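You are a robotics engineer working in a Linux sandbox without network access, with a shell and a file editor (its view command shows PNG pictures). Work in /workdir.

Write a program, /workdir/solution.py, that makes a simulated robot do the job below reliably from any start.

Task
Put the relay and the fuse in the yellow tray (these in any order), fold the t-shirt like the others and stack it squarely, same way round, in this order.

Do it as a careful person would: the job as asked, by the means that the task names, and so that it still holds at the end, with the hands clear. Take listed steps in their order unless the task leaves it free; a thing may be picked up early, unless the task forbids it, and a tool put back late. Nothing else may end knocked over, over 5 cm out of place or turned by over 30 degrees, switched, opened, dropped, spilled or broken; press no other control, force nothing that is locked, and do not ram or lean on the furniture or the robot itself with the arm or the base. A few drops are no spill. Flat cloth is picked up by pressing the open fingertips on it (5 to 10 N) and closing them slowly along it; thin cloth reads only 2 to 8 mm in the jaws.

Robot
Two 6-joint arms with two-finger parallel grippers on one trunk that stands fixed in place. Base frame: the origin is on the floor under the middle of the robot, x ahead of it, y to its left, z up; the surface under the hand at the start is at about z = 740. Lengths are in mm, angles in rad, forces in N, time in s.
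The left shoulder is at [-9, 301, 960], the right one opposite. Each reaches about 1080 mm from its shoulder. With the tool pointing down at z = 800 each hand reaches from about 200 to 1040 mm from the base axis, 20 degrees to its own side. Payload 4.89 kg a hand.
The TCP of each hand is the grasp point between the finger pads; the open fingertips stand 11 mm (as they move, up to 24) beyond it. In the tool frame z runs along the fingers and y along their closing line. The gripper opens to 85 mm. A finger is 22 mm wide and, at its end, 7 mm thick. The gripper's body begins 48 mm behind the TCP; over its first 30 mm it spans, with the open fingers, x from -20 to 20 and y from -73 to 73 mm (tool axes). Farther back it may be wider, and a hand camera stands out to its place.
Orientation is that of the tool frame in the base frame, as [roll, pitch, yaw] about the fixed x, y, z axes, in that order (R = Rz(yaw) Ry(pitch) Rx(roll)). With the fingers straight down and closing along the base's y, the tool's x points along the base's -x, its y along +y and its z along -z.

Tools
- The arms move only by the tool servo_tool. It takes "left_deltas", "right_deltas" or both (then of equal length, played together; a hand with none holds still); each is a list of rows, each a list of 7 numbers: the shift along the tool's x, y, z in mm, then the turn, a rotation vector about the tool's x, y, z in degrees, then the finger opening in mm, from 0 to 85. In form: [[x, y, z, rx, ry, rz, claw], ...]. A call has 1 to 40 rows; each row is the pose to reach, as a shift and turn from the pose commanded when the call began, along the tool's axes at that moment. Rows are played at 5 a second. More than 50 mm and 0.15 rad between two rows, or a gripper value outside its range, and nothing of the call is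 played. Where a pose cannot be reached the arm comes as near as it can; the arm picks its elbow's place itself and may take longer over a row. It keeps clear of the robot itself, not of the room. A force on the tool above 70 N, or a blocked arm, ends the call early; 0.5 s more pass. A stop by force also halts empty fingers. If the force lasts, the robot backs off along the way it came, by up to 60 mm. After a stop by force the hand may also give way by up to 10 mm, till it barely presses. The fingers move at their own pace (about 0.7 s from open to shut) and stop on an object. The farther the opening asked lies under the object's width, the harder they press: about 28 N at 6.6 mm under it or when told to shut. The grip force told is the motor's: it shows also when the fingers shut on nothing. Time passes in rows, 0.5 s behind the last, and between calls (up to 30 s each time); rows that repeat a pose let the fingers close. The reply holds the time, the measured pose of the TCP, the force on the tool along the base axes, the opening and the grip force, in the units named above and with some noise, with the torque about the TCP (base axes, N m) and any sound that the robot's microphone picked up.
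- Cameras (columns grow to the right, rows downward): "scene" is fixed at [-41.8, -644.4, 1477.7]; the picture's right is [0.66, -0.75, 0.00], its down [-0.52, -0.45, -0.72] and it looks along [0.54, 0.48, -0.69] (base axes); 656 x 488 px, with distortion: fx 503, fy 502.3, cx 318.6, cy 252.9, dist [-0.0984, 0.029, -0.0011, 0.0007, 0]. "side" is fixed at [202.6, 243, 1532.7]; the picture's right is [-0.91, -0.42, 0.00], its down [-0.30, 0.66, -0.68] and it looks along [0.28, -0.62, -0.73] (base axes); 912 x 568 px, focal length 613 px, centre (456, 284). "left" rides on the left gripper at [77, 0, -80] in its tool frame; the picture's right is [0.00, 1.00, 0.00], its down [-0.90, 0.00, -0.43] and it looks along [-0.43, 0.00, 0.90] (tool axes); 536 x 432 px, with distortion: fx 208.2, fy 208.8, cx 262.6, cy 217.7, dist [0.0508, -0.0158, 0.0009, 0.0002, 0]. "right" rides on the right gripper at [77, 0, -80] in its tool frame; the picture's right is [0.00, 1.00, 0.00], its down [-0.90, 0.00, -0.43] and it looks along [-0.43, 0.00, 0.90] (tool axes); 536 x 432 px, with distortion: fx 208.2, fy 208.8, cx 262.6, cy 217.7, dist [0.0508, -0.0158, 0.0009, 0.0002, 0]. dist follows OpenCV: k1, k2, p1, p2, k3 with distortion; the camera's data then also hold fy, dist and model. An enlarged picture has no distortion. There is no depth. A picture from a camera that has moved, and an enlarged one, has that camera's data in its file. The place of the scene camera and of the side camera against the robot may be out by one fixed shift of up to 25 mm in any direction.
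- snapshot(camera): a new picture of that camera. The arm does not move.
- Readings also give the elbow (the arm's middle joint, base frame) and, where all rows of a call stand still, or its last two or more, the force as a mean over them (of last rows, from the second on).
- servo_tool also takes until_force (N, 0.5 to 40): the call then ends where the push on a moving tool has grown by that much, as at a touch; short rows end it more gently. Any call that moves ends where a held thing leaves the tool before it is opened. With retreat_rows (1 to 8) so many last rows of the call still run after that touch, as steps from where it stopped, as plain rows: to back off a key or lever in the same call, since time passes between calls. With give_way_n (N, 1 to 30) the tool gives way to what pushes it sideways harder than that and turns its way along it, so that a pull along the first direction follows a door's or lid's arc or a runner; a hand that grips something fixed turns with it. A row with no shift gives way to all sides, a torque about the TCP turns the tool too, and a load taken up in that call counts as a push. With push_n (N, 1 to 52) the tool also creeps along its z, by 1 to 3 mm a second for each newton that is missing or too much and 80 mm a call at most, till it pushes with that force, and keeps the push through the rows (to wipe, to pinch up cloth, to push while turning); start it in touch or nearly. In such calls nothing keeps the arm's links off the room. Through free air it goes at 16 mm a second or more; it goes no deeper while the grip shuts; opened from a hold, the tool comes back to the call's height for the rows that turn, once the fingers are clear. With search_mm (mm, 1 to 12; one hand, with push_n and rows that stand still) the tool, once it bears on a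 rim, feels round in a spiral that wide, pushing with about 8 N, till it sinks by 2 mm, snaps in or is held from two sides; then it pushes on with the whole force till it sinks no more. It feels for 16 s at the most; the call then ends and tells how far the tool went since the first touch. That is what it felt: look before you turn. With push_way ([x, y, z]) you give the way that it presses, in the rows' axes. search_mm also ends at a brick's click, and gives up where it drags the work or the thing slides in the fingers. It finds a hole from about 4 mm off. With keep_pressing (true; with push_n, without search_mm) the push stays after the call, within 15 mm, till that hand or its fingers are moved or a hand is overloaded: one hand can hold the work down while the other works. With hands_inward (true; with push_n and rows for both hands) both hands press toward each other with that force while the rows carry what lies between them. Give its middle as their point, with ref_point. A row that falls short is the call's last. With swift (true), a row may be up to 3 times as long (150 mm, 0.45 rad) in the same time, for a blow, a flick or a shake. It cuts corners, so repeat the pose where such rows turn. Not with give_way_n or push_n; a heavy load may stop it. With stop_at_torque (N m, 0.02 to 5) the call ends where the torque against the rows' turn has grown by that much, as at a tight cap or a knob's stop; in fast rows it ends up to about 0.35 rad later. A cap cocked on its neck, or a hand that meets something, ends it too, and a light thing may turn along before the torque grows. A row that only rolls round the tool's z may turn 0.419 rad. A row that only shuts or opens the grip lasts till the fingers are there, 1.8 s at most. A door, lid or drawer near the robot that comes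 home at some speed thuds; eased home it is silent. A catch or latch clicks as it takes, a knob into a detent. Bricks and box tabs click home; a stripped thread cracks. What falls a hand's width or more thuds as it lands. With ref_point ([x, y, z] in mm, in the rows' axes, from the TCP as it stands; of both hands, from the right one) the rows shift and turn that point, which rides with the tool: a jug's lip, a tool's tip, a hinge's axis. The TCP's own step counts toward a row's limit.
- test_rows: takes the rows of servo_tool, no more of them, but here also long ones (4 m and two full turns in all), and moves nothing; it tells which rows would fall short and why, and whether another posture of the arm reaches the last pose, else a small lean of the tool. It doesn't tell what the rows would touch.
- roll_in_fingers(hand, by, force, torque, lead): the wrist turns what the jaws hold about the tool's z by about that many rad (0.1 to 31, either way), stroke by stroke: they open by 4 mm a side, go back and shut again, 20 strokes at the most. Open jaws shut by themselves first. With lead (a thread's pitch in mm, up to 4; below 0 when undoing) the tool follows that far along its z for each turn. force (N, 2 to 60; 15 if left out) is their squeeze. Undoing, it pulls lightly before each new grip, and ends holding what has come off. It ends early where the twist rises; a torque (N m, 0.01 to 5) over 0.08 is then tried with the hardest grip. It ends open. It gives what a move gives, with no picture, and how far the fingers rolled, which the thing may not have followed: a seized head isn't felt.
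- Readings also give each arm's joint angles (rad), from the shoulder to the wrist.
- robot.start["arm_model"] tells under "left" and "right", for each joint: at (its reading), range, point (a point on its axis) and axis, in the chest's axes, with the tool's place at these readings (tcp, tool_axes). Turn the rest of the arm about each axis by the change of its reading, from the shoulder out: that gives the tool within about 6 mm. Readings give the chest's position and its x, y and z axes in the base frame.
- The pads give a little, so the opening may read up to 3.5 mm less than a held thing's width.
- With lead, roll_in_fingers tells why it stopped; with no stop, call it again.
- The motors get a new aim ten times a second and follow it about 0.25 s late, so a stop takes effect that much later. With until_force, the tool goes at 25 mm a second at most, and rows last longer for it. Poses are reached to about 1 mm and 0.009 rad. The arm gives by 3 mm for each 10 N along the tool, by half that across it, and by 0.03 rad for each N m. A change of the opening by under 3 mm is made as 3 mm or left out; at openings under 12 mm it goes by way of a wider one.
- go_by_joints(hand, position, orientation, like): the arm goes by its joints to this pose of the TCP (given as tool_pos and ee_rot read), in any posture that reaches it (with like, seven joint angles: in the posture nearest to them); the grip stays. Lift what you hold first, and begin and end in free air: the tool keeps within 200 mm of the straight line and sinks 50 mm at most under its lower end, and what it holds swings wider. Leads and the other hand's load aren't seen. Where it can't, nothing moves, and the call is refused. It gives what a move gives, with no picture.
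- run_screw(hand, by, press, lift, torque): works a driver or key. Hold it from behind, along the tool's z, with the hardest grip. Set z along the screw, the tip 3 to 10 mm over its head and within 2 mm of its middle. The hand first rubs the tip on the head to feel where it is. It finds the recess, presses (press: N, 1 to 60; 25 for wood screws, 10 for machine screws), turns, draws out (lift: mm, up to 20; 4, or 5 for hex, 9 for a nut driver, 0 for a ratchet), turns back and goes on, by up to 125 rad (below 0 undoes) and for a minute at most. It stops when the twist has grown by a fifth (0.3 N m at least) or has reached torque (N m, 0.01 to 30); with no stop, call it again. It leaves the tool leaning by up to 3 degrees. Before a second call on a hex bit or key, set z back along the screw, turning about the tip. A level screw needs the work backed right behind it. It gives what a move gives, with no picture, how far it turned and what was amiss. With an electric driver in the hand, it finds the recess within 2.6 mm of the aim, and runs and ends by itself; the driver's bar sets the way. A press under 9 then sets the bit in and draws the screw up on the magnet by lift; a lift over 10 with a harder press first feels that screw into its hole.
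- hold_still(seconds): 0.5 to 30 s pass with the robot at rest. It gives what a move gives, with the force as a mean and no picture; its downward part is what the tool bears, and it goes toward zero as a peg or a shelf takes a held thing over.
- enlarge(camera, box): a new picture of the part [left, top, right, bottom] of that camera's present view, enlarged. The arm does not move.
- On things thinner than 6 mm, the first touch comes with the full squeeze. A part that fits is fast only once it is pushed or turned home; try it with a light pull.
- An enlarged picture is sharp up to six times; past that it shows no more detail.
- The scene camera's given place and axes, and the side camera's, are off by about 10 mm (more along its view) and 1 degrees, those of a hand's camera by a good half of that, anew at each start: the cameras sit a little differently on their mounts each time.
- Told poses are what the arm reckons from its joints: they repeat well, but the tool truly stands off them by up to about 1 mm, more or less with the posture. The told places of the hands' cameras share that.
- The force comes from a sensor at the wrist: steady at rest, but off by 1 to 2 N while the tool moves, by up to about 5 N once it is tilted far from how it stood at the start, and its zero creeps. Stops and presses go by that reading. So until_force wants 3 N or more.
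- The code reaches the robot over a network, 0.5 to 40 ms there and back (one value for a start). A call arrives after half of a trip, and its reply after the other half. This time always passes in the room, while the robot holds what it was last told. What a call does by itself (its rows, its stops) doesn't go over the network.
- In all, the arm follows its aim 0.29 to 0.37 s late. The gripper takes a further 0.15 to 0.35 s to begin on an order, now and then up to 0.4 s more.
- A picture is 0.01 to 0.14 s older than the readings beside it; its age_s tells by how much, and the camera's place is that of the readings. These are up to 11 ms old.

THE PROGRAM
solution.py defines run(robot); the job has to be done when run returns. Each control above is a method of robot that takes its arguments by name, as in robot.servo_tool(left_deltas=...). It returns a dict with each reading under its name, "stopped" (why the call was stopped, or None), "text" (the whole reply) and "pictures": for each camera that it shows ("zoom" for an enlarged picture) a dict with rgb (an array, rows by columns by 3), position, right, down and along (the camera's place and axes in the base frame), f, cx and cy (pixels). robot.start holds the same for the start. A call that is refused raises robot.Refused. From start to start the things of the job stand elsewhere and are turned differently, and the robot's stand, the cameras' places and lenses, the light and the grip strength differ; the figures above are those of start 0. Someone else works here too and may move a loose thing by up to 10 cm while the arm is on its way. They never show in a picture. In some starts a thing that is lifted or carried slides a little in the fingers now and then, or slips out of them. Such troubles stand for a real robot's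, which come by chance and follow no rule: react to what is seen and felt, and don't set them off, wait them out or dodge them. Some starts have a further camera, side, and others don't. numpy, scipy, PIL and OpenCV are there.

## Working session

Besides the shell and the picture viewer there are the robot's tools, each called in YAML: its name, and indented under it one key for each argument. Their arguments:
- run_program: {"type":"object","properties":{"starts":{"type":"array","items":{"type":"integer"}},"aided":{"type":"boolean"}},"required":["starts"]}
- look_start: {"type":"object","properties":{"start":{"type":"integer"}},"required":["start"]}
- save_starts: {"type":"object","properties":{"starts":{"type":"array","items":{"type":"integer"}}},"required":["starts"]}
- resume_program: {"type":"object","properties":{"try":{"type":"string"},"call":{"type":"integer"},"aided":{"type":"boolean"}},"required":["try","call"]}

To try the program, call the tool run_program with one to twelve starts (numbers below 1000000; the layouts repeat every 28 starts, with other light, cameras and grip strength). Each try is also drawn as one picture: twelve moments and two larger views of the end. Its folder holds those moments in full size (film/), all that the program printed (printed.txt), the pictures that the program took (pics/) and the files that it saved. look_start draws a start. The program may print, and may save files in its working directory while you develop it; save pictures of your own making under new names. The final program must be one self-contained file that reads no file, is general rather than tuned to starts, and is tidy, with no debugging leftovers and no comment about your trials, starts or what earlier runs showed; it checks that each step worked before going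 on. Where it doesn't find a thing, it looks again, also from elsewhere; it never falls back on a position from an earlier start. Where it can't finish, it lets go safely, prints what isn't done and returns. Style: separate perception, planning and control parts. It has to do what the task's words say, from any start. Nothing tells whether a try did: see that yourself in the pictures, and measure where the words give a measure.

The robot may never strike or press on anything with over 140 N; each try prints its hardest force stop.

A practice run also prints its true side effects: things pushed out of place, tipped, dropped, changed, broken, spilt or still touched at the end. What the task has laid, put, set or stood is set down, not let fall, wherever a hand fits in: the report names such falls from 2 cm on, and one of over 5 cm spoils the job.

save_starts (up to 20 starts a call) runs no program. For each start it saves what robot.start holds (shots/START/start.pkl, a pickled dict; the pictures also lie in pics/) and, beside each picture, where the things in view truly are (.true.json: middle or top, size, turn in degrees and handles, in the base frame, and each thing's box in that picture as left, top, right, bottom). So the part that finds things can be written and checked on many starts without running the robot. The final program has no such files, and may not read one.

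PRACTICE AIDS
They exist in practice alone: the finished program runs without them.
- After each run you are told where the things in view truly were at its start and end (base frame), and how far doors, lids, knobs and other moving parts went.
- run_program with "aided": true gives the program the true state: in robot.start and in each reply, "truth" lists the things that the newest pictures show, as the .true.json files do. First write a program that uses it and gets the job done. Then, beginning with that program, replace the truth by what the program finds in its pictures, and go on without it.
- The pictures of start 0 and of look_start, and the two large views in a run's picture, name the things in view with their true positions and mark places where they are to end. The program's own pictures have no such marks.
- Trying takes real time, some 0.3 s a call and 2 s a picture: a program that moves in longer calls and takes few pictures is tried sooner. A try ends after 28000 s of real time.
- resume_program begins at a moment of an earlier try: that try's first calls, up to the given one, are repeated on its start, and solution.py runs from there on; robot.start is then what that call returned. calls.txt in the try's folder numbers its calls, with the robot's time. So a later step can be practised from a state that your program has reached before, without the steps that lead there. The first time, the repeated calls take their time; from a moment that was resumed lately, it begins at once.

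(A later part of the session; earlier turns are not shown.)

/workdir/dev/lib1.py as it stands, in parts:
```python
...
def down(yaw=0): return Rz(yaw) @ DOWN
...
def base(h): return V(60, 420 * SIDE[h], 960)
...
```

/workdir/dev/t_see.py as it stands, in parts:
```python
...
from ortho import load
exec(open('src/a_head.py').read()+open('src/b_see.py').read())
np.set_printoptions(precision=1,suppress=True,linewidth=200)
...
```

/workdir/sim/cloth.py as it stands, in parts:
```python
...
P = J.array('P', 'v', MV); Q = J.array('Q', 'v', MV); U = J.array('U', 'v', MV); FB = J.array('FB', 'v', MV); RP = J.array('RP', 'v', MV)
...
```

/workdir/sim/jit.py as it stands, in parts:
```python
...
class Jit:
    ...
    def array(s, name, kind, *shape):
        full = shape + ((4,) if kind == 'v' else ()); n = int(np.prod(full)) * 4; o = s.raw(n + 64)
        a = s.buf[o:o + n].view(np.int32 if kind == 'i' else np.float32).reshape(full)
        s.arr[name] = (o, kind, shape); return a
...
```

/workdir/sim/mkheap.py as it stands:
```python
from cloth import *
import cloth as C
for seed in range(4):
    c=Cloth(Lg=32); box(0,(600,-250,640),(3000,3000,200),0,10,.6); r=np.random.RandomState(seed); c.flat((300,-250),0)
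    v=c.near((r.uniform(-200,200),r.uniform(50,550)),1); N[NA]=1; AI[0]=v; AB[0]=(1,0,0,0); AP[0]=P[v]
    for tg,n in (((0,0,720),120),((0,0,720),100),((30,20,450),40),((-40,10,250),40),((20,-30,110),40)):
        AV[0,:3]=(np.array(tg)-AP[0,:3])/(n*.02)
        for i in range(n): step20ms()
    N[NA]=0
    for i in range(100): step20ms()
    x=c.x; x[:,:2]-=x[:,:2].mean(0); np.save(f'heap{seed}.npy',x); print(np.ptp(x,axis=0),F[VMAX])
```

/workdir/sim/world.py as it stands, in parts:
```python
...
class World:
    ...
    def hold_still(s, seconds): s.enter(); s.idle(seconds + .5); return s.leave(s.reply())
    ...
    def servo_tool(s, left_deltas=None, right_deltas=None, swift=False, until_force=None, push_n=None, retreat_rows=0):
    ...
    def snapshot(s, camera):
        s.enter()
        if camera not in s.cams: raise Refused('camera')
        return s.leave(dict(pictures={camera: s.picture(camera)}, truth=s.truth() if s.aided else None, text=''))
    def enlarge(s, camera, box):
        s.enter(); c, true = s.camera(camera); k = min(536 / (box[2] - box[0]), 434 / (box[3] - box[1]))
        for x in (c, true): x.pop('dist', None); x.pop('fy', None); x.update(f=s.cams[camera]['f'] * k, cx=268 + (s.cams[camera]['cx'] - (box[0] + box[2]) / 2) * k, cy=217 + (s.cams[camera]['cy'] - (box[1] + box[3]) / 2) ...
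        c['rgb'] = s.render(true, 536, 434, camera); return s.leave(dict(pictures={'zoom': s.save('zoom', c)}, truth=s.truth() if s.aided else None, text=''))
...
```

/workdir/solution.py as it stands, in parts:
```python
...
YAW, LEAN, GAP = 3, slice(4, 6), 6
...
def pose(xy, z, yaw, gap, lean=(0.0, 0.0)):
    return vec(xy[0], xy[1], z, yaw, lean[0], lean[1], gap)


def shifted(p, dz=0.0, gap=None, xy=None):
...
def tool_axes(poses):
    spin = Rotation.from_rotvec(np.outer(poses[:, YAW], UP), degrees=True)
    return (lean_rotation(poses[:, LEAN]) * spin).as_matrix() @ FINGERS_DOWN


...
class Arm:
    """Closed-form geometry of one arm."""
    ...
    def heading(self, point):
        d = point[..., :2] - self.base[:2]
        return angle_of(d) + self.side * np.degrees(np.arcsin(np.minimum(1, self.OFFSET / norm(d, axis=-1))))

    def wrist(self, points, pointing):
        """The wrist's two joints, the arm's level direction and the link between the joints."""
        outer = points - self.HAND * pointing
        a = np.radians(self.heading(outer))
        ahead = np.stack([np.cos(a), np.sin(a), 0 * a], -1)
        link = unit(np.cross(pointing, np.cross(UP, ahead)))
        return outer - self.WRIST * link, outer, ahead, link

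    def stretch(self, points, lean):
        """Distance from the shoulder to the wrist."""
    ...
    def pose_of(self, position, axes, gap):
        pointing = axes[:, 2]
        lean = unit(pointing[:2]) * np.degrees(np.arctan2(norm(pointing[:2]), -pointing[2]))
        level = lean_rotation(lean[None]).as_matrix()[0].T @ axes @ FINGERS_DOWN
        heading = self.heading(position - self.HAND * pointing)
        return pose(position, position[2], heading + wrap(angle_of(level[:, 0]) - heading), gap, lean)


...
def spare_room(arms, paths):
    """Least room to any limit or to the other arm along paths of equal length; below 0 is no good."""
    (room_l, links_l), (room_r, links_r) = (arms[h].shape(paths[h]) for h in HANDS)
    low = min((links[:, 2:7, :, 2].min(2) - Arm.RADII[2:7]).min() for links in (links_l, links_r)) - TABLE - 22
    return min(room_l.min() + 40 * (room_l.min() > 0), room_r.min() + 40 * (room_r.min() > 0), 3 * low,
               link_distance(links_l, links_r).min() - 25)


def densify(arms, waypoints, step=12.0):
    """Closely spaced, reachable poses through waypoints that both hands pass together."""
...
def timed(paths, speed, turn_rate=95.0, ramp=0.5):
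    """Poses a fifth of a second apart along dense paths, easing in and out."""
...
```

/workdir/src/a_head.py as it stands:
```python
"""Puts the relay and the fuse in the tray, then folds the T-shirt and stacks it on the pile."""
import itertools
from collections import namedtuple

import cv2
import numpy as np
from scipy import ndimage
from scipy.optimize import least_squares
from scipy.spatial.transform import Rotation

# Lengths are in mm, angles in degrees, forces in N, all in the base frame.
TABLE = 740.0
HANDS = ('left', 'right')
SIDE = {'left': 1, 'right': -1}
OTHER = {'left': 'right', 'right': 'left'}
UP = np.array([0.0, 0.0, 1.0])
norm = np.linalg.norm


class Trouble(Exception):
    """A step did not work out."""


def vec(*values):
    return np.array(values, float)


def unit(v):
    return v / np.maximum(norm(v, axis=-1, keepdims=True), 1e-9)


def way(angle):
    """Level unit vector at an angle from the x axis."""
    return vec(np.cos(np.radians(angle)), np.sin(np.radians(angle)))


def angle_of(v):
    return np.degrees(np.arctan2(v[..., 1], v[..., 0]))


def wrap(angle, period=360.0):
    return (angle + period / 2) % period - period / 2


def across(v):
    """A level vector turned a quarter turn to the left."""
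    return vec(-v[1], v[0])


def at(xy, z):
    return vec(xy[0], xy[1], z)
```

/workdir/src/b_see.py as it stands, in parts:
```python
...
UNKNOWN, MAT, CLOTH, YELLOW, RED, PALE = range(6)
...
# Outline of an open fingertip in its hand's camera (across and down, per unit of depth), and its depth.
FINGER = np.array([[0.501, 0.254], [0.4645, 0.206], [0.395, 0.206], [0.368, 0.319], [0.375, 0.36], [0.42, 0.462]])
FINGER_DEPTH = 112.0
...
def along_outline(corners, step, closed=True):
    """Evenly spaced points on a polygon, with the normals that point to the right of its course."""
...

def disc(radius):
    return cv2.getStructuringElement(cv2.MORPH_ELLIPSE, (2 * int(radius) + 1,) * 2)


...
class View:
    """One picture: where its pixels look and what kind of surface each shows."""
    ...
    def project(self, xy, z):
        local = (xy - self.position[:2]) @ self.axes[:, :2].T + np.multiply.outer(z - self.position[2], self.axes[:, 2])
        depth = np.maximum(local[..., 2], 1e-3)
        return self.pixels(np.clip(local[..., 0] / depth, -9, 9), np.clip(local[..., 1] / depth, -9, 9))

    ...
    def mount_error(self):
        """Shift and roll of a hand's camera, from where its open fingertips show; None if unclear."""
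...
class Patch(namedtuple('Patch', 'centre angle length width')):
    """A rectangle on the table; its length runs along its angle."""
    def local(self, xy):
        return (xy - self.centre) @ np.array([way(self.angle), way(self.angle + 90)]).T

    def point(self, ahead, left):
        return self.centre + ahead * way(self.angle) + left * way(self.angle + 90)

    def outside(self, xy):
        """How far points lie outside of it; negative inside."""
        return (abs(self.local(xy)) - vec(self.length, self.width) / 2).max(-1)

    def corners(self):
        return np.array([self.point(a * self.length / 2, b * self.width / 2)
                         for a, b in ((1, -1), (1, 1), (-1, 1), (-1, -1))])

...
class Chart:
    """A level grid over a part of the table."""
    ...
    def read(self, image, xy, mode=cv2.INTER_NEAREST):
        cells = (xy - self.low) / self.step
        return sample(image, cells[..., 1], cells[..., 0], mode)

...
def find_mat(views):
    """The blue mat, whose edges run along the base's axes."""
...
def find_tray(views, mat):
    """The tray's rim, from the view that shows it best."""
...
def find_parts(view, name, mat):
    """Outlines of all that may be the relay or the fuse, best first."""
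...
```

```bash
cd /workdir; python3 - <<'E'
s=open('src/b_see.py').read()
s=s.replace("[[0.501, 0.254], [0.4645, 0.206], [0.395, 0.206], [0.368, 0.319], [0.375, 0.36], [0.42, 0.462]]","[[0.496, 0.251], [0.46, 0.203], [0.39, 0.203], [0.363, 0.316], [0.37, 0.357], [0.415, 0.459]]")
s+='''

def find_pile(views, mat):
    """The folded shirts: the rectangle that has cloth inside and mat around it."""
    chart = Chart(mat.centre - vec(mat.length, mat.width) / 2 - 60, mat.centre + vec(mat.length, mat.width) / 2 + 60, 3.0)
    kinds = [v.kinds(chart.xy, PILE_TOP) for v in views]
    bare = np.any([k == MAT for k in kinds], 0)
    cloth = np.any([k == CLOTH for k in kinds], 0) & ~bare & (mat.outside(chart.xy) < 20)
    depth = ndimage.distance_transform_edt(cloth) * chart.step
    if depth.max() < 0.4 * PACKET[1]:
        return None
    field = cv2.GaussianBlur(cloth.astype('f4') - bare, (0, 0), 2.0)

    def misfit(p):
        points, normals = along_outline(Patch(p[:2], p[2], *PACKET).corners(), 12.0)
        return (chart.read(field, points + 7 * normals, cv2.INTER_LINEAR)
                - chart.read(field, points - 7 * normals, cv2.INTER_LINEAR)).mean()

    seeds = chart.xy[depth > 0.85 * depth.max()]
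    tries = [np.r_[xy, a] for xy in seeds[::len(seeds) // 25 + 1] for a in range(-90, 90, 10)]
    best = min((polish(misfit, p, vec(10, 10, 3)) for p in sorted(tries, key=misfit)[:4]), key=misfit)
    return Patch(best[:2], best[2], *PACKET) if misfit(best) < -0.8 else None
'''
s=s.replace('''def disc(radius):''','''def polish(cost, guess, steps):
    """The nearest minimum of a cost."""
    simplex = guess + np.vstack([0 * steps, np.diag(steps)])
    return minimize(cost, guess, method='Nelder-Mead', options=dict(initial_simplex=simplex, xatol=0.2, fatol=1e-3)).x


def disc(radius):''')
open('src/b_see.py','w').write(s)
s=open('src/a_head.py').read()
s=s.replace("import least_squares","import minimize").replace("TABLE = 740.0\n","TABLE = 740.0\nPILE_TOP = TABLE + 39\nPACKET = (372.0, 286.0)\n")
open('src/a_head.py','w').write(s)
E
cat > src/e_ctl.py <<'E'


# ======================================================================================
# Control: hands and eyes
# ======================================================================================
class Hands:
    """Moves both hands and keeps track of where they were told to be."""

    def __init__(self, robot):
        self.robot, self.reading = robot, robot.start
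        self.arms = {h: Arm(h, robot.start) for h in HANDS}
        self.pose = {h: self.measured(h, min(85.0, robot.start[h + '_finger_gap'])) for h in HANDS}
        self.mounts = {h: [] for h in HANDS}
        self.first_views = [self.view_of(h, robot.start['pictures'][h]) for h in HANDS]

    def measured(self, hand, gap):
        axes = Rotation.from_euler('xyz', self.reading[hand + '_ee_rot']).as_matrix()
        return self.arms[hand].pose_of(vec(*self.reading[hand + '_tool_pos']), axes, gap)

    def gap(self, hand):
        return self.reading[hand + '_finger_gap']

    def force(self, hand):
        return vec(*self.reading[hand + '_contact_force'])

    def play(self, rows, **options):
        """Plays poses at five a second. Returns why the robot stopped early, or None."""
        count = len(next(iter(rows.values())))
        for first in range(0, count, 40):
            arguments, swift = dict(options), False
            for hand, poses in rows.items():
                poses = np.vstack([self.pose[hand], poses[first:first + 40]])
                axes = tool_axes(poses)
                turns = Rotation.from_matrix(axes[0].T @ axes)
                swift |= norm(np.diff(poses[:, :3], axis=0), axis=1).max() > 49
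                swift |= (turns[:-1].inv() * turns[1:]).magnitude().max() > 0.147
                arguments[hand + '_deltas'] = np.c_[(poses[1:, :3] - poses[0, :3]) @ axes[0],
                                                    turns[1:].as_rotvec(degrees=True), poses[1:, GAP]].tolist()
            if swift:
                arguments['swift'] = True
            try:
                self.reading = self.robot.servo_tool(**arguments)
            except self.robot.Refused as refusal:
                return str(refusal)
            why = self.reading['stopped'] or ('out of reach' if 'out of reach' in self.reading['text'] else None)
            for hand, poses in rows.items():
                goal = poses[first:first + 40][-1]
                gap = goal[GAP] if not why or self.pose[hand][GAP] == goal[GAP] else np.clip(self.gap(hand), 0, 85)
                seen = self.measured(hand, gap)
                self.pose[hand] = seen if why or norm(seen[:3] - goal[:3]) > 15 else goal.copy()
            if why:
                return why
        return None

    def run(self, *stages):
        """Plays stages of rows as one move; a hand that a stage leaves out holds still in it."""
        last = dict(self.pose)
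        rows = {h: [] for stage in stages for h in stage}
        for stage in stages:
            count = len(next(iter(stage.values())))
            for hand in rows:
                rows[hand] += list(stage.get(hand, [last[hand]] * count))
                last[hand] = rows[hand][-1]
        why = self.play({h: np.array(r) for h, r in rows.items()})
        if why:
            raise Trouble('a move was cut short: %s' % why)

    def room(self, goals, start=None):
        start = start or self.pose
        dense = densify(self.arms, {h: [start[h]] + list(goals.get(h, [])) for h in HANDS}, 30.0)
        return spare_room(self.arms, {h: p[1:] if len(p) > 1 else p for h, p in dense.items()})

    def move(self, *legs, speed=650.0):
        """Moves through waypoints. A leg is a dict of them by hand, or such a dict and its own speed."""
        start, stages = dict(self.pose), []
        for leg in legs:
            goals, pace = leg if isinstance(leg, tuple) else (leg, speed)
            if self.room(goals, start) < -12:
                raise Trouble('the arms have no room for a move')
            stages.append(timed(densify(self.arms, {h: [start[h]] + list(w) for h, w in goals.items()}), pace))
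            start.update({h: rows[-1] for h, rows in stages[-1].items()})
        self.run(*stages)

    def grip(self, hands, gap):
        self.run({h: [shifted(self.pose[h], 0.1 * k, gap) for k in range(1, 7)] for h in hands})

    def touch_down(self, hand, depth, force):
        """Lowers a hand slowly till it bears on something. Tells whether it did."""
        rows = [shifted(self.pose[hand], -dz) for dz in np.arange(2.5, depth + 1, 2.5)]
        return self.play({hand: np.array(rows)}, until_force=force) is not None

    def wait(self, seconds):
        self.reading = self.robot.hold_still(seconds=seconds)

    def view_of(self, hand, picture):
        if len(self.mounts[hand]) < 5 and self.gap(hand) > 84.5 and 'dist' in picture:
            error = View(picture).mount_error()
            self.mounts[hand] += [] if error is None else [error]
        return View(picture, np.median(self.mounts[hand] or [np.zeros(4)], 0))

    def look(self, hand):
        return self.view_of(hand, self.robot.snapshot(camera=hand)['pictures'][hand])

    def look_closely(self, hand, view, corners, z):
        """An enlarged picture of the part of a hand's present view that holds these points."""
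        u, v = view.project(corners, z)
        rows, columns = view.kind.shape
        box = np.clip([u.min(), v.min(), u.max(), v.max()], 0, [columns, rows] * 2).astype(int)
        if min(box[2:] - box[:2]) < 20:
            return view
        return self.view_of(hand, self.robot.enlarge(camera=hand, box=box.tolist())['pictures']['zoom'])
E
cat > src/d_plan.py <<'E'


# ======================================================================================
# Planning: where the hands go
# ======================================================================================
CAMERA = vec(77, 0, -80)


def camera_pose(arm, xy, z, yaw=0.0, lean=0.0, gap=85.0):
    """The pose that puts a hand's camera at a place; it then looks along yaw, 25 degrees more than lean from down."""
    p = pose(xy, z, yaw, gap, lean * way(yaw))
    p[:3] -= tool_axes(p[None])[0] @ CAMERA
    return p


def lookout(arm, xy, distance, yaw=0.0):
    """The pose in reach from which a hand's camera looks most steeply at a spot on the table."""
    for slant in range(10, 70, 4):
        eye = xy - distance * np.sin(np.radians(slant)) * way(yaw)
        p = camera_pose(arm, eye, TABLE + distance * np.cos(np.radians(slant)), yaw, slant - 14.0)
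        if p[0] < 330 or arm.stretch(p[:3], p[LEAN]) < arm.FARTHEST - 10:
            break
    return p


def nearest_yaw(arm, xy, closing, prefer=0.0):
    """The yaw that closes the fingers along a direction, nearest to the preferred turn of the wrist."""
    middle = arm.heading(xy) + prefer
    return middle + wrap(closing - 90 - middle, 180)


def part_grasp(arm, part, square, neighbours):
    """A grasp across a small part that keeps the fingers away from what stands near it."""
    options = []
    for turn in (0, 90) if square else range(0, 180, 15):
        closing = part.angle + 90 + turn
        span = part.width if turn == 0 or not square else part.length
        p = pose(part.centre, TABLE + 27, nearest_yaw(arm, part.centre, closing), min(85, span + 26))
        fingers = part.centre + np.outer([-1.4, -1, 1, 1.4], way(closing)) * (p[GAP] / 2 + 5)
        free = min([n.outside(fingers).min() for n in neighbours] + [30])
        options.append((free - abs(p[YAW] - arm.heading(p)) / 20 - span / 2, p))
    return max(options, key=lambda o: o[0])[1]
E
cat > src/f_job.py <<'E'


# ======================================================================================
# Control: the job
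# ======================================================================================
class Bench:
    """What is known of the work place, and the looking that it takes."""

    def __init__(self, hands):
        self.hands, self.arms = hands, hands.arms
        self.mat = self.tray = self.pile = None

    @property
    def near(self):
        return self.mat.centre[0] - self.mat.length / 2

    def parked(self, hand):
        y = SIDE[hand] * max(420, SIDE[hand] * self.mat.centre[1] + 520)
        return pose((430, y), 1200, 0, self.hands.pose[hand][GAP])

    def travel(self, goals, height=900.0, then=()):
        """Takes hands up and over to their goals; an idle hand that is in the way steps aside."""
        hands, best = self.hands, None
        paths = {h: [shifted(hands.pose[h], max(0, height - hands.pose[h][2]))] + list(w) for h, w in goals.items()}
        aside = {h: [shifted(hands.pose[h], max(0, height - hands.pose[h][2])), self.parked(h)]
                 for h in HANDS if h not in goals and hands.pose[h][GAP] > 20 and self.mat}
        plans = [[paths], [{**paths, **aside}]] + [[{h: w} for h, w in order] for order in
                                                   itertools.permutations({**paths, **aside}.items())]
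        for plan in plans:
            start, room = dict(hands.pose), np.inf
            for leg in plan:
                room = min(room, hands.room(leg, start))
                start.update({h: w[-1] for h, w in leg.items()})
            if best is None or room > best[0] + 5:
                best = room, plan
            if room > 15:
                break
        hands.move(*best[1], *then)

    def survey(self, spread=0.0):
        """Pictures of the whole mat from both hands."""
        spots = {h: self.mat.centre + vec(-30, SIDE[h] * (300 + spread)) for h in HANDS}
        self.travel({h: [lookout(self.arms[h], vec(xy[0], np.clip(xy[1], *sorted((-50 * SIDE[h], 900 * SIDE[h])))), 660)]
                     for h, xy in spots.items()})
        return [self.hands.look(h) for h in HANDS]

    def explore(self):
        """Finds the mat and the tray."""
        views = self.hands.first_views
        for lean in (0.0, -15.0, 15.0):
            self.hands.move({h: [pose(p[:2], 1260, 0, 85, (lean, 0))] for h, p in self.hands.pose.items()})
            views = views + [self.hands.look(h) for h in HANDS]
            self.mat = find_mat(views)
            if self.mat:
                break
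        else:
            raise Trouble('the mat is not to be seen')
        for spread in (0.0, 150.0, -100.0):
            views = views + self.survey(spread)
            self.mat = find_mat(views)
            self.tray = find_tray(views[2:], self.mat)
            self.pile = find_pile(views[-2:], self.mat)
            if self.tray and self.pile:
                return views[-2:]
        raise Trouble('the tray or the pile is not to be seen')

    def hand_for(self, *spots):
        """The hand that reaches these spots more easily."""
        return min(HANDS, key=lambda h: max(abs(norm(xy - self.arms[h].base[:2]) - 600) for xy in spots))


class Parts:
    """Puts the small parts in the tray."""
    NAMES = ('relay', 'fuse')

    def __init__(self, bench):
        self.bench, self.hands = bench, bench.hands
        self.seen = {}

    def note(self, views):
        """Notes where these pictures show the parts; the steepest view of each counts."""
        for name in self.NAMES:
            found = [(norm(box.centre - v.position[:2]), box)
                     for v in views for box in find_parts(v, name, self.bench.mat)[:1]]
            self.seen[name] = min(found, key=lambda f: f[0])[1] if found else None

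    def stowed(self, name):
        return self.seen[name] is not None and self.bench.tray.outside(self.seen[name].centre) < -8

    def find(self, name):
        for spread in (0.0, 150.0, -100.0):
            if self.seen[name] is not None:
                return
            self.note(self.bench.survey(spread))
        if self.seen[name] is None:
            raise Trouble('the %s is not to be seen' % name)

    def sight(self, hand, name, around):
        """The part in a new picture, and the tray too if that shows."""
        view = self.hands.look(hand)
        self.bench.tray = find_tray([view], self.bench.mat) or self.bench.tray
        found = [box for box in find_parts(view, name, self.bench.mat) if norm(box.centre - around) < 150]
        self.seen[name] = found[0] if found else None
        if not found:
            raise Trouble('the %s is no longer where it was' % name)
        return found[0]

    def pick(self, hand, name):
        hands, arm, part = self.hands, self.hands.arms[hand], self.seen[name]
        for _ in range(4):
            yaw = arm.heading(part.centre)
            self.bench.travel({hand: [camera_pose(arm, part.centre, TABLE + 250, yaw)]}, 860)
            part, before = self.sight(hand, name, part.centre), part
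            if norm(part.centre - before.centre) > 35:
                continue
            others = [self.bench.tray] + [box for n, box in self.seen.items() if n != name and box is not None]
            grasp = part_grasp(arm, part, name == 'relay' or part.length > 1.6 * part.width, others)
            hands.move({hand: [shifted(grasp, 62)]})
            if norm(self.sight(hand, name, part.centre).centre - part.centre) < 14:
                break
            part = self.seen[name]
        else:
            raise Trouble('the %s does not stay put' % name)
        hands.move({hand: [grasp]}, speed=140)
        hands.grip([hand], 10)
        if hands.gap(hand) < 14:
            raise Trouble('the %s is not in the fingers' % name)

    def place(self, hand, name):
        hands, arm = self.hands, self.hands.arms[hand]
        low = hands.pose[hand]
        for height in (45, 45, 17):
            tray = self.bench.tray
            slots = [tray.point(s * 0.21 * tray.length, 0) for s in (1, -1)]
            other = next((self.seen[n] for n in self.NAMES if n != name and self.stowed(n)), None)
            slot = max(slots, key=lambda xy: xy[0] if other is None else norm(xy - other.centre))
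            goal = pose(slot, low[2] + height, nearest_yaw(arm, slot, tray.angle + 90), low[GAP])
            if height == 17:
                hands.move({hand: [goal]}, speed=120)
            elif norm(goal[:2] - hands.pose[hand][:2]) > 12:
                self.bench.travel({hand: [goal]}, goal[2] + 14 * (other is not None))
                self.bench.tray = find_tray([hands.look(hand)], self.bench.mat) or tray
            if hands.gap(hand) < 14:
                raise Trouble('the %s slipped out' % name)
        hands.touch_down(hand, 20, 4)
        hands.grip([hand], hands.gap(hand) + 18)
        hands.move({hand: [shifted(hands.pose[hand], 75)]}, speed=250)

    def check(self, hand):
        tray, arm = self.bench.tray, self.hands.arms[hand]
        self.bench.travel({hand: [lookout(arm, tray.centre, 380, arm.heading(tray.centre))]}, 840)
        view, before = self.hands.look(hand), dict(self.seen)
        self.bench.tray = find_tray([view], self.bench.mat) or tray
        self.note([view])
        return before

    def stow_all(self, views):
        self.note(views)
        for _ in range(8):
            name = next((n for n in self.NAMES if not self.stowed(n)), None)
            if name is None:
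                return
            self.find(name)
            if self.stowed(name):
                continue
            hand = self.bench.hand_for(self.seen[name].centre, self.bench.tray.centre)
            try:
                self.pick(hand, name)
                self.place(hand, name)
            except Trouble as trouble:
                print('Trying again: %s.' % trouble)
                self.let_go(hand)
            before = self.check(hand)
            self.seen.update({n: box for n, box in before.items() if n != name and self.seen[n] is None})
        if not all(self.stowed(n) for n in self.NAMES):
            raise Trouble('the relay or the fuse is not in the tray')

    def let_go(self, hand):
        """Sets down whatever the hand still holds and opens it."""
        hands = self.hands
        if hands.pose[hand][GAP] < 20:
            if hands.gap(hand) > 14:
                hands.touch_down(hand, min(95, hands.pose[hand][2] - TABLE - 20), 4)
            hands.grip([hand], min(85, hands.gap(hand) + 25))
E
cat > src/y1.py <<'E'

import time, json
LOG = open('log.txt', 'a')
def log(*a): print(*a, file=LOG, flush=True)
np.set_printoptions(precision=1, suppress=True, linewidth=200)
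TRUTH = {}
class Spy:
    def __init__(s, r): s.r = r; s.start = r.start; s.Refused = r.Refused; s.n = 0
    def __getattr__(s, k):
        def f(**a):
            o = getattr(s.r, k)(**a); s.n += 1
            for t in o.get('truth') or []:
                TRUTH[t['name'] + (str(t['centre'][2] > 760) if 'folded' in t['name'] else '')] = t
            if o.get('stopped'): log('   stop', s.n, o['stopped'][:150])
            return o
        return f
def run(robot):
    robot = Spy(robot); hands = Hands(robot); b = Bench(hands); P = Parts(b)
    try:
        views = b.explore(); log('mat', b.mat, '\ntray', b.tray, '\npile', b.pile, hands.mounts, hands.reading['clock'])
        pick = P.pick
        def pick2(h, n):
            pick(h, n); log('picked', n, h, hands.pose[h], hands.gap(h), TRUTH.get(n), hands.reading['clock'])
        P.pick = pick2
        P.stow_all(views); log('stowed', P.seen, b.tray, hands.reading['clock'])
        a = hands.arms['right']; b.travel({'right': [camera_pose(a, b.pile.centre, 1180, b.pile.angle, 0)]}); v = hands.look('right'); hands.look_closely('right', v, b.pile._replace(length=440, width=360).corners(), 779); log('pile2', find_pile([v], b.mat))
        b.travel({'right': [lookout(a, b.pile.centre, 450)], 'left': [b.parked('left')]}); v = hands.look('right'); log('pile3', find_pile([v], b.mat))
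        if 0 < b.near < 215 and b.pile.centre[0] < 470:
            p = b.pile.point(60, -143 - 35); b.travel({'right': [pose(p, 880, b.pile.angle, 0), pose(p, 785, b.pile.angle, 0)]})
            hands.play({'right': np.array([pose(b.pile.point(60, -178 + 3 * k), 785, b.pile.angle, 0) for k in range(1, 20)])}, until_force=12); log('push', b.pile.local(hands.pose['right'][:2]), hands.force('right'))
            b.travel({'right': [lookout(a, b.pile.centre, 450)]}); v = hands.look('right'); log('pile4', find_pile([v], b.mat))
    except Exception:
        import traceback; log(traceback.format_exc())
    json.dump(dict(truth=TRUTH, mat=np.r_[b.mat.centre, b.mat.length, b.mat.width].tolist(), tray=np.r_[b.tray.centre, b.tray[1:]].tolist(), pile=np.r_[b.pile.centre, b.pile.angle].tolist(), mounts={h: np.array(m).tolist() for h, m in hands.mounts.items()}), open('out.json', 'w'))
E
cat src/{a_head,b_see,c_kin,d_plan,e_ctl,f_job,y1}.py > solution.py; cd sim; python3 mkheap.py; cd ..; python3 sim/run.py solution.py 0,6,3,10 aided=1 ; cat /tmp/s/{6,10}/log.txt /tmp/s/*/printed.txt | cut -c1-400
```

```text
[381.22268677 319.28656769 165.16347396] 64.65808
[390.12536621 317.3633728  161.50266159] 155.24423
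[349.73291016 343.63360596 155.13352096] 224.97858
[381.22268677 319.28656769 165.16347396] 64.65808
0: {ok: False, edges: [-7.0, 18.0, 408.0, -354.0], top: 128, fill: 0.47, front: True, neck: [-71.0, 285.0], tray: [True, True], t: 37, awake: 37, clear: 320} real 24 [] 
6: {ok: False, edges: [91.0, -114.0, 416.0, -326.0], top: 98, fill: 0.45, front: True, neck: [247.0, 286.0], tray: [True, True], t: 48, awake: 48, clear: 94} real 33 [(46.0, PRESS right 70), (46.0, PRESS right 59), (46.0, PRESS right 49), (46.1, PRESS right 41)] 
3: {ok: False, edges: [-17.0, 19.0, 562.0, -491.0], top: 126, fill: 0.09, front: True, neck: [-60.0, 409.0], tray: [True, True], t: 37, awake: 37, clear: 309} real 23 [] 
10: {ok: False, edges: [67.0, -41.0, 420.0, -334.0], top: 96, fill: 0.39, front: True, neck: [111.0, 231.0], tray: [True, True], t: 38, awake: 25, clear: 59} real 20 [] 
mat Patch(centre=array([ 537.5, -297.5]), angle=0.0, length=np.float64(715.0), width=np.float64(1195.0)) 
tray Patch(centre=array([484.9, 202.4]), angle=-0.385589599609375, length=170.1163330078125, width=131.3058319091797) 
pile Patch(centre=array([ 457. , -622.7]), angle=np.float64(3.1538824092863544), length=372.0, width=286.0) {'left': [array([-0.3, -0.9, -1.7,  0. ]), array([-0.3, -0.9, -1.7,  0. ]), array([-0.3, -0.9, -1.7,  0. ])], 'right': [array([ 3.9,  4.1, -1.2, -0. ]), array([ 3.9,  4.1, -1.1, -0. ]), array([ 4. ,  4.1, -1.1, -0. ])]} 3.3
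picked relay right [238.8  62.7 767.6  -2.8   0.    0.   10. ] 21.1 {'name': 'relay', 'centre': [238.9380575729019, 62.71900946449987, 758.5094235139621], 'yaw': np.float64(-3.000000001205048)} 11.4
   stop 18 force
picked fuse left [474.9  37.6 767.6 -32.2   0.    0.   10. ] 21.0 {'name': 'fuse', 'centre': [477.846995879087, 35.756952094436514, 765.5340863098719], 'yaw': np.float64(-135.0000000007096)} 30.3
   stop 32 force
stowed {'relay': Patch(centre=array([529.5, 203. ]), angle=-0.1007232666015625, length=37.361419677734375, width=21.404579162597656), 'fuse': Patch(centre=array([453.3, 203.8]), angle=-10.676185607910156, length=20.18621253967285, width=17.971790313720703)} Patch(centre=array([487.9, 203.7]), angle=-0.23394775390625, length=172.4155731201172, width=132.38070678710938) 38.9
pile2 Patch(centre=array([ 463. , -624.8]), angle=np.float64(3.0474207730682283), length=372.0, width=286.0)
pile3 Patch(centre=array([ 459.6, -624.2]), angle=np.float64(3.3844038313702542), length=372.0, width=286.0)
   stop 43 force
push [  60.2 -152.5] [0.1 0.3 0.8]
pile4 Patch(centre=array([ 460.1, -624.2]), angle=np.float64(3.2843493874786347), length=372.0, width=286.0)
mat Patch(centre=array([ 745. , -697.5]), angle=0.0, length=np.float64(720.0), width=np.float64(1195.0)) 
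tray Patch(centre=array([ 682.2, -195.5]), angle=-0.11704254150390625, length=174.43112182617188, width=134.65695190429688) 
pile Patch(centre=array([ 654.5, -991.7]), angle=np.float64(-1.7467850404041372), length=372.0, width=286.0) {'left': [array([ 0.1,  1.7, -2.2,  0. ]), array([ 0.1,  1.7, -2.2,  0. ]), array([ 0.1,  1.7, -2.2,  0. ])], 'right': [array([ 0.5,  1.9, -0.8, -0. ]), array([ 0.5,  1.8, -0.8, -0. ]), array([ 0.4,  1.9, -0.7, -0. ])]} 3.2
picked relay right [ 434.2 -174.5  767.6   15.8    0.     0.    10. ] 27.0 {'name': 'relay', 'centre': [433.8963892398812, -174.6336054118718, 758.5006453902216], 'yaw': np.float64(-72.99999999999946)} 10.2
   stop 16 force
picked fuse right [ 573.3 -112.3  767.6   -1.5    0.     0.    10. ] 21.0 {'name': 'fuse', 'centre': [575.0424515598748, -112.38992805412319, 765.5334305735971], 'yaw': np.float64(174.9999999976391)} 25.5
   stop 30 force
stowed {'relay': Patch(centre=array([ 729.5, -192.2]), angle=8.10306167602539, length=29.2430477142334, width=26.81717300415039), 'fuse': Patch(centre=array([ 656.9, -192.7]), angle=54.26688766479492, length=19.328716278076172, width=17.84278678894043)} Patch(centre=array([ 691.6, -193.5]), angle=0.1746891438961029, length=172.92218017578125, width=132.23265075683594) 33.8
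pile2 None
pile3 Patch(centre=array([ 656.2, -993.5]), angle=np.float64(-1.441195927856512), length=372.0, width=286.0)
```

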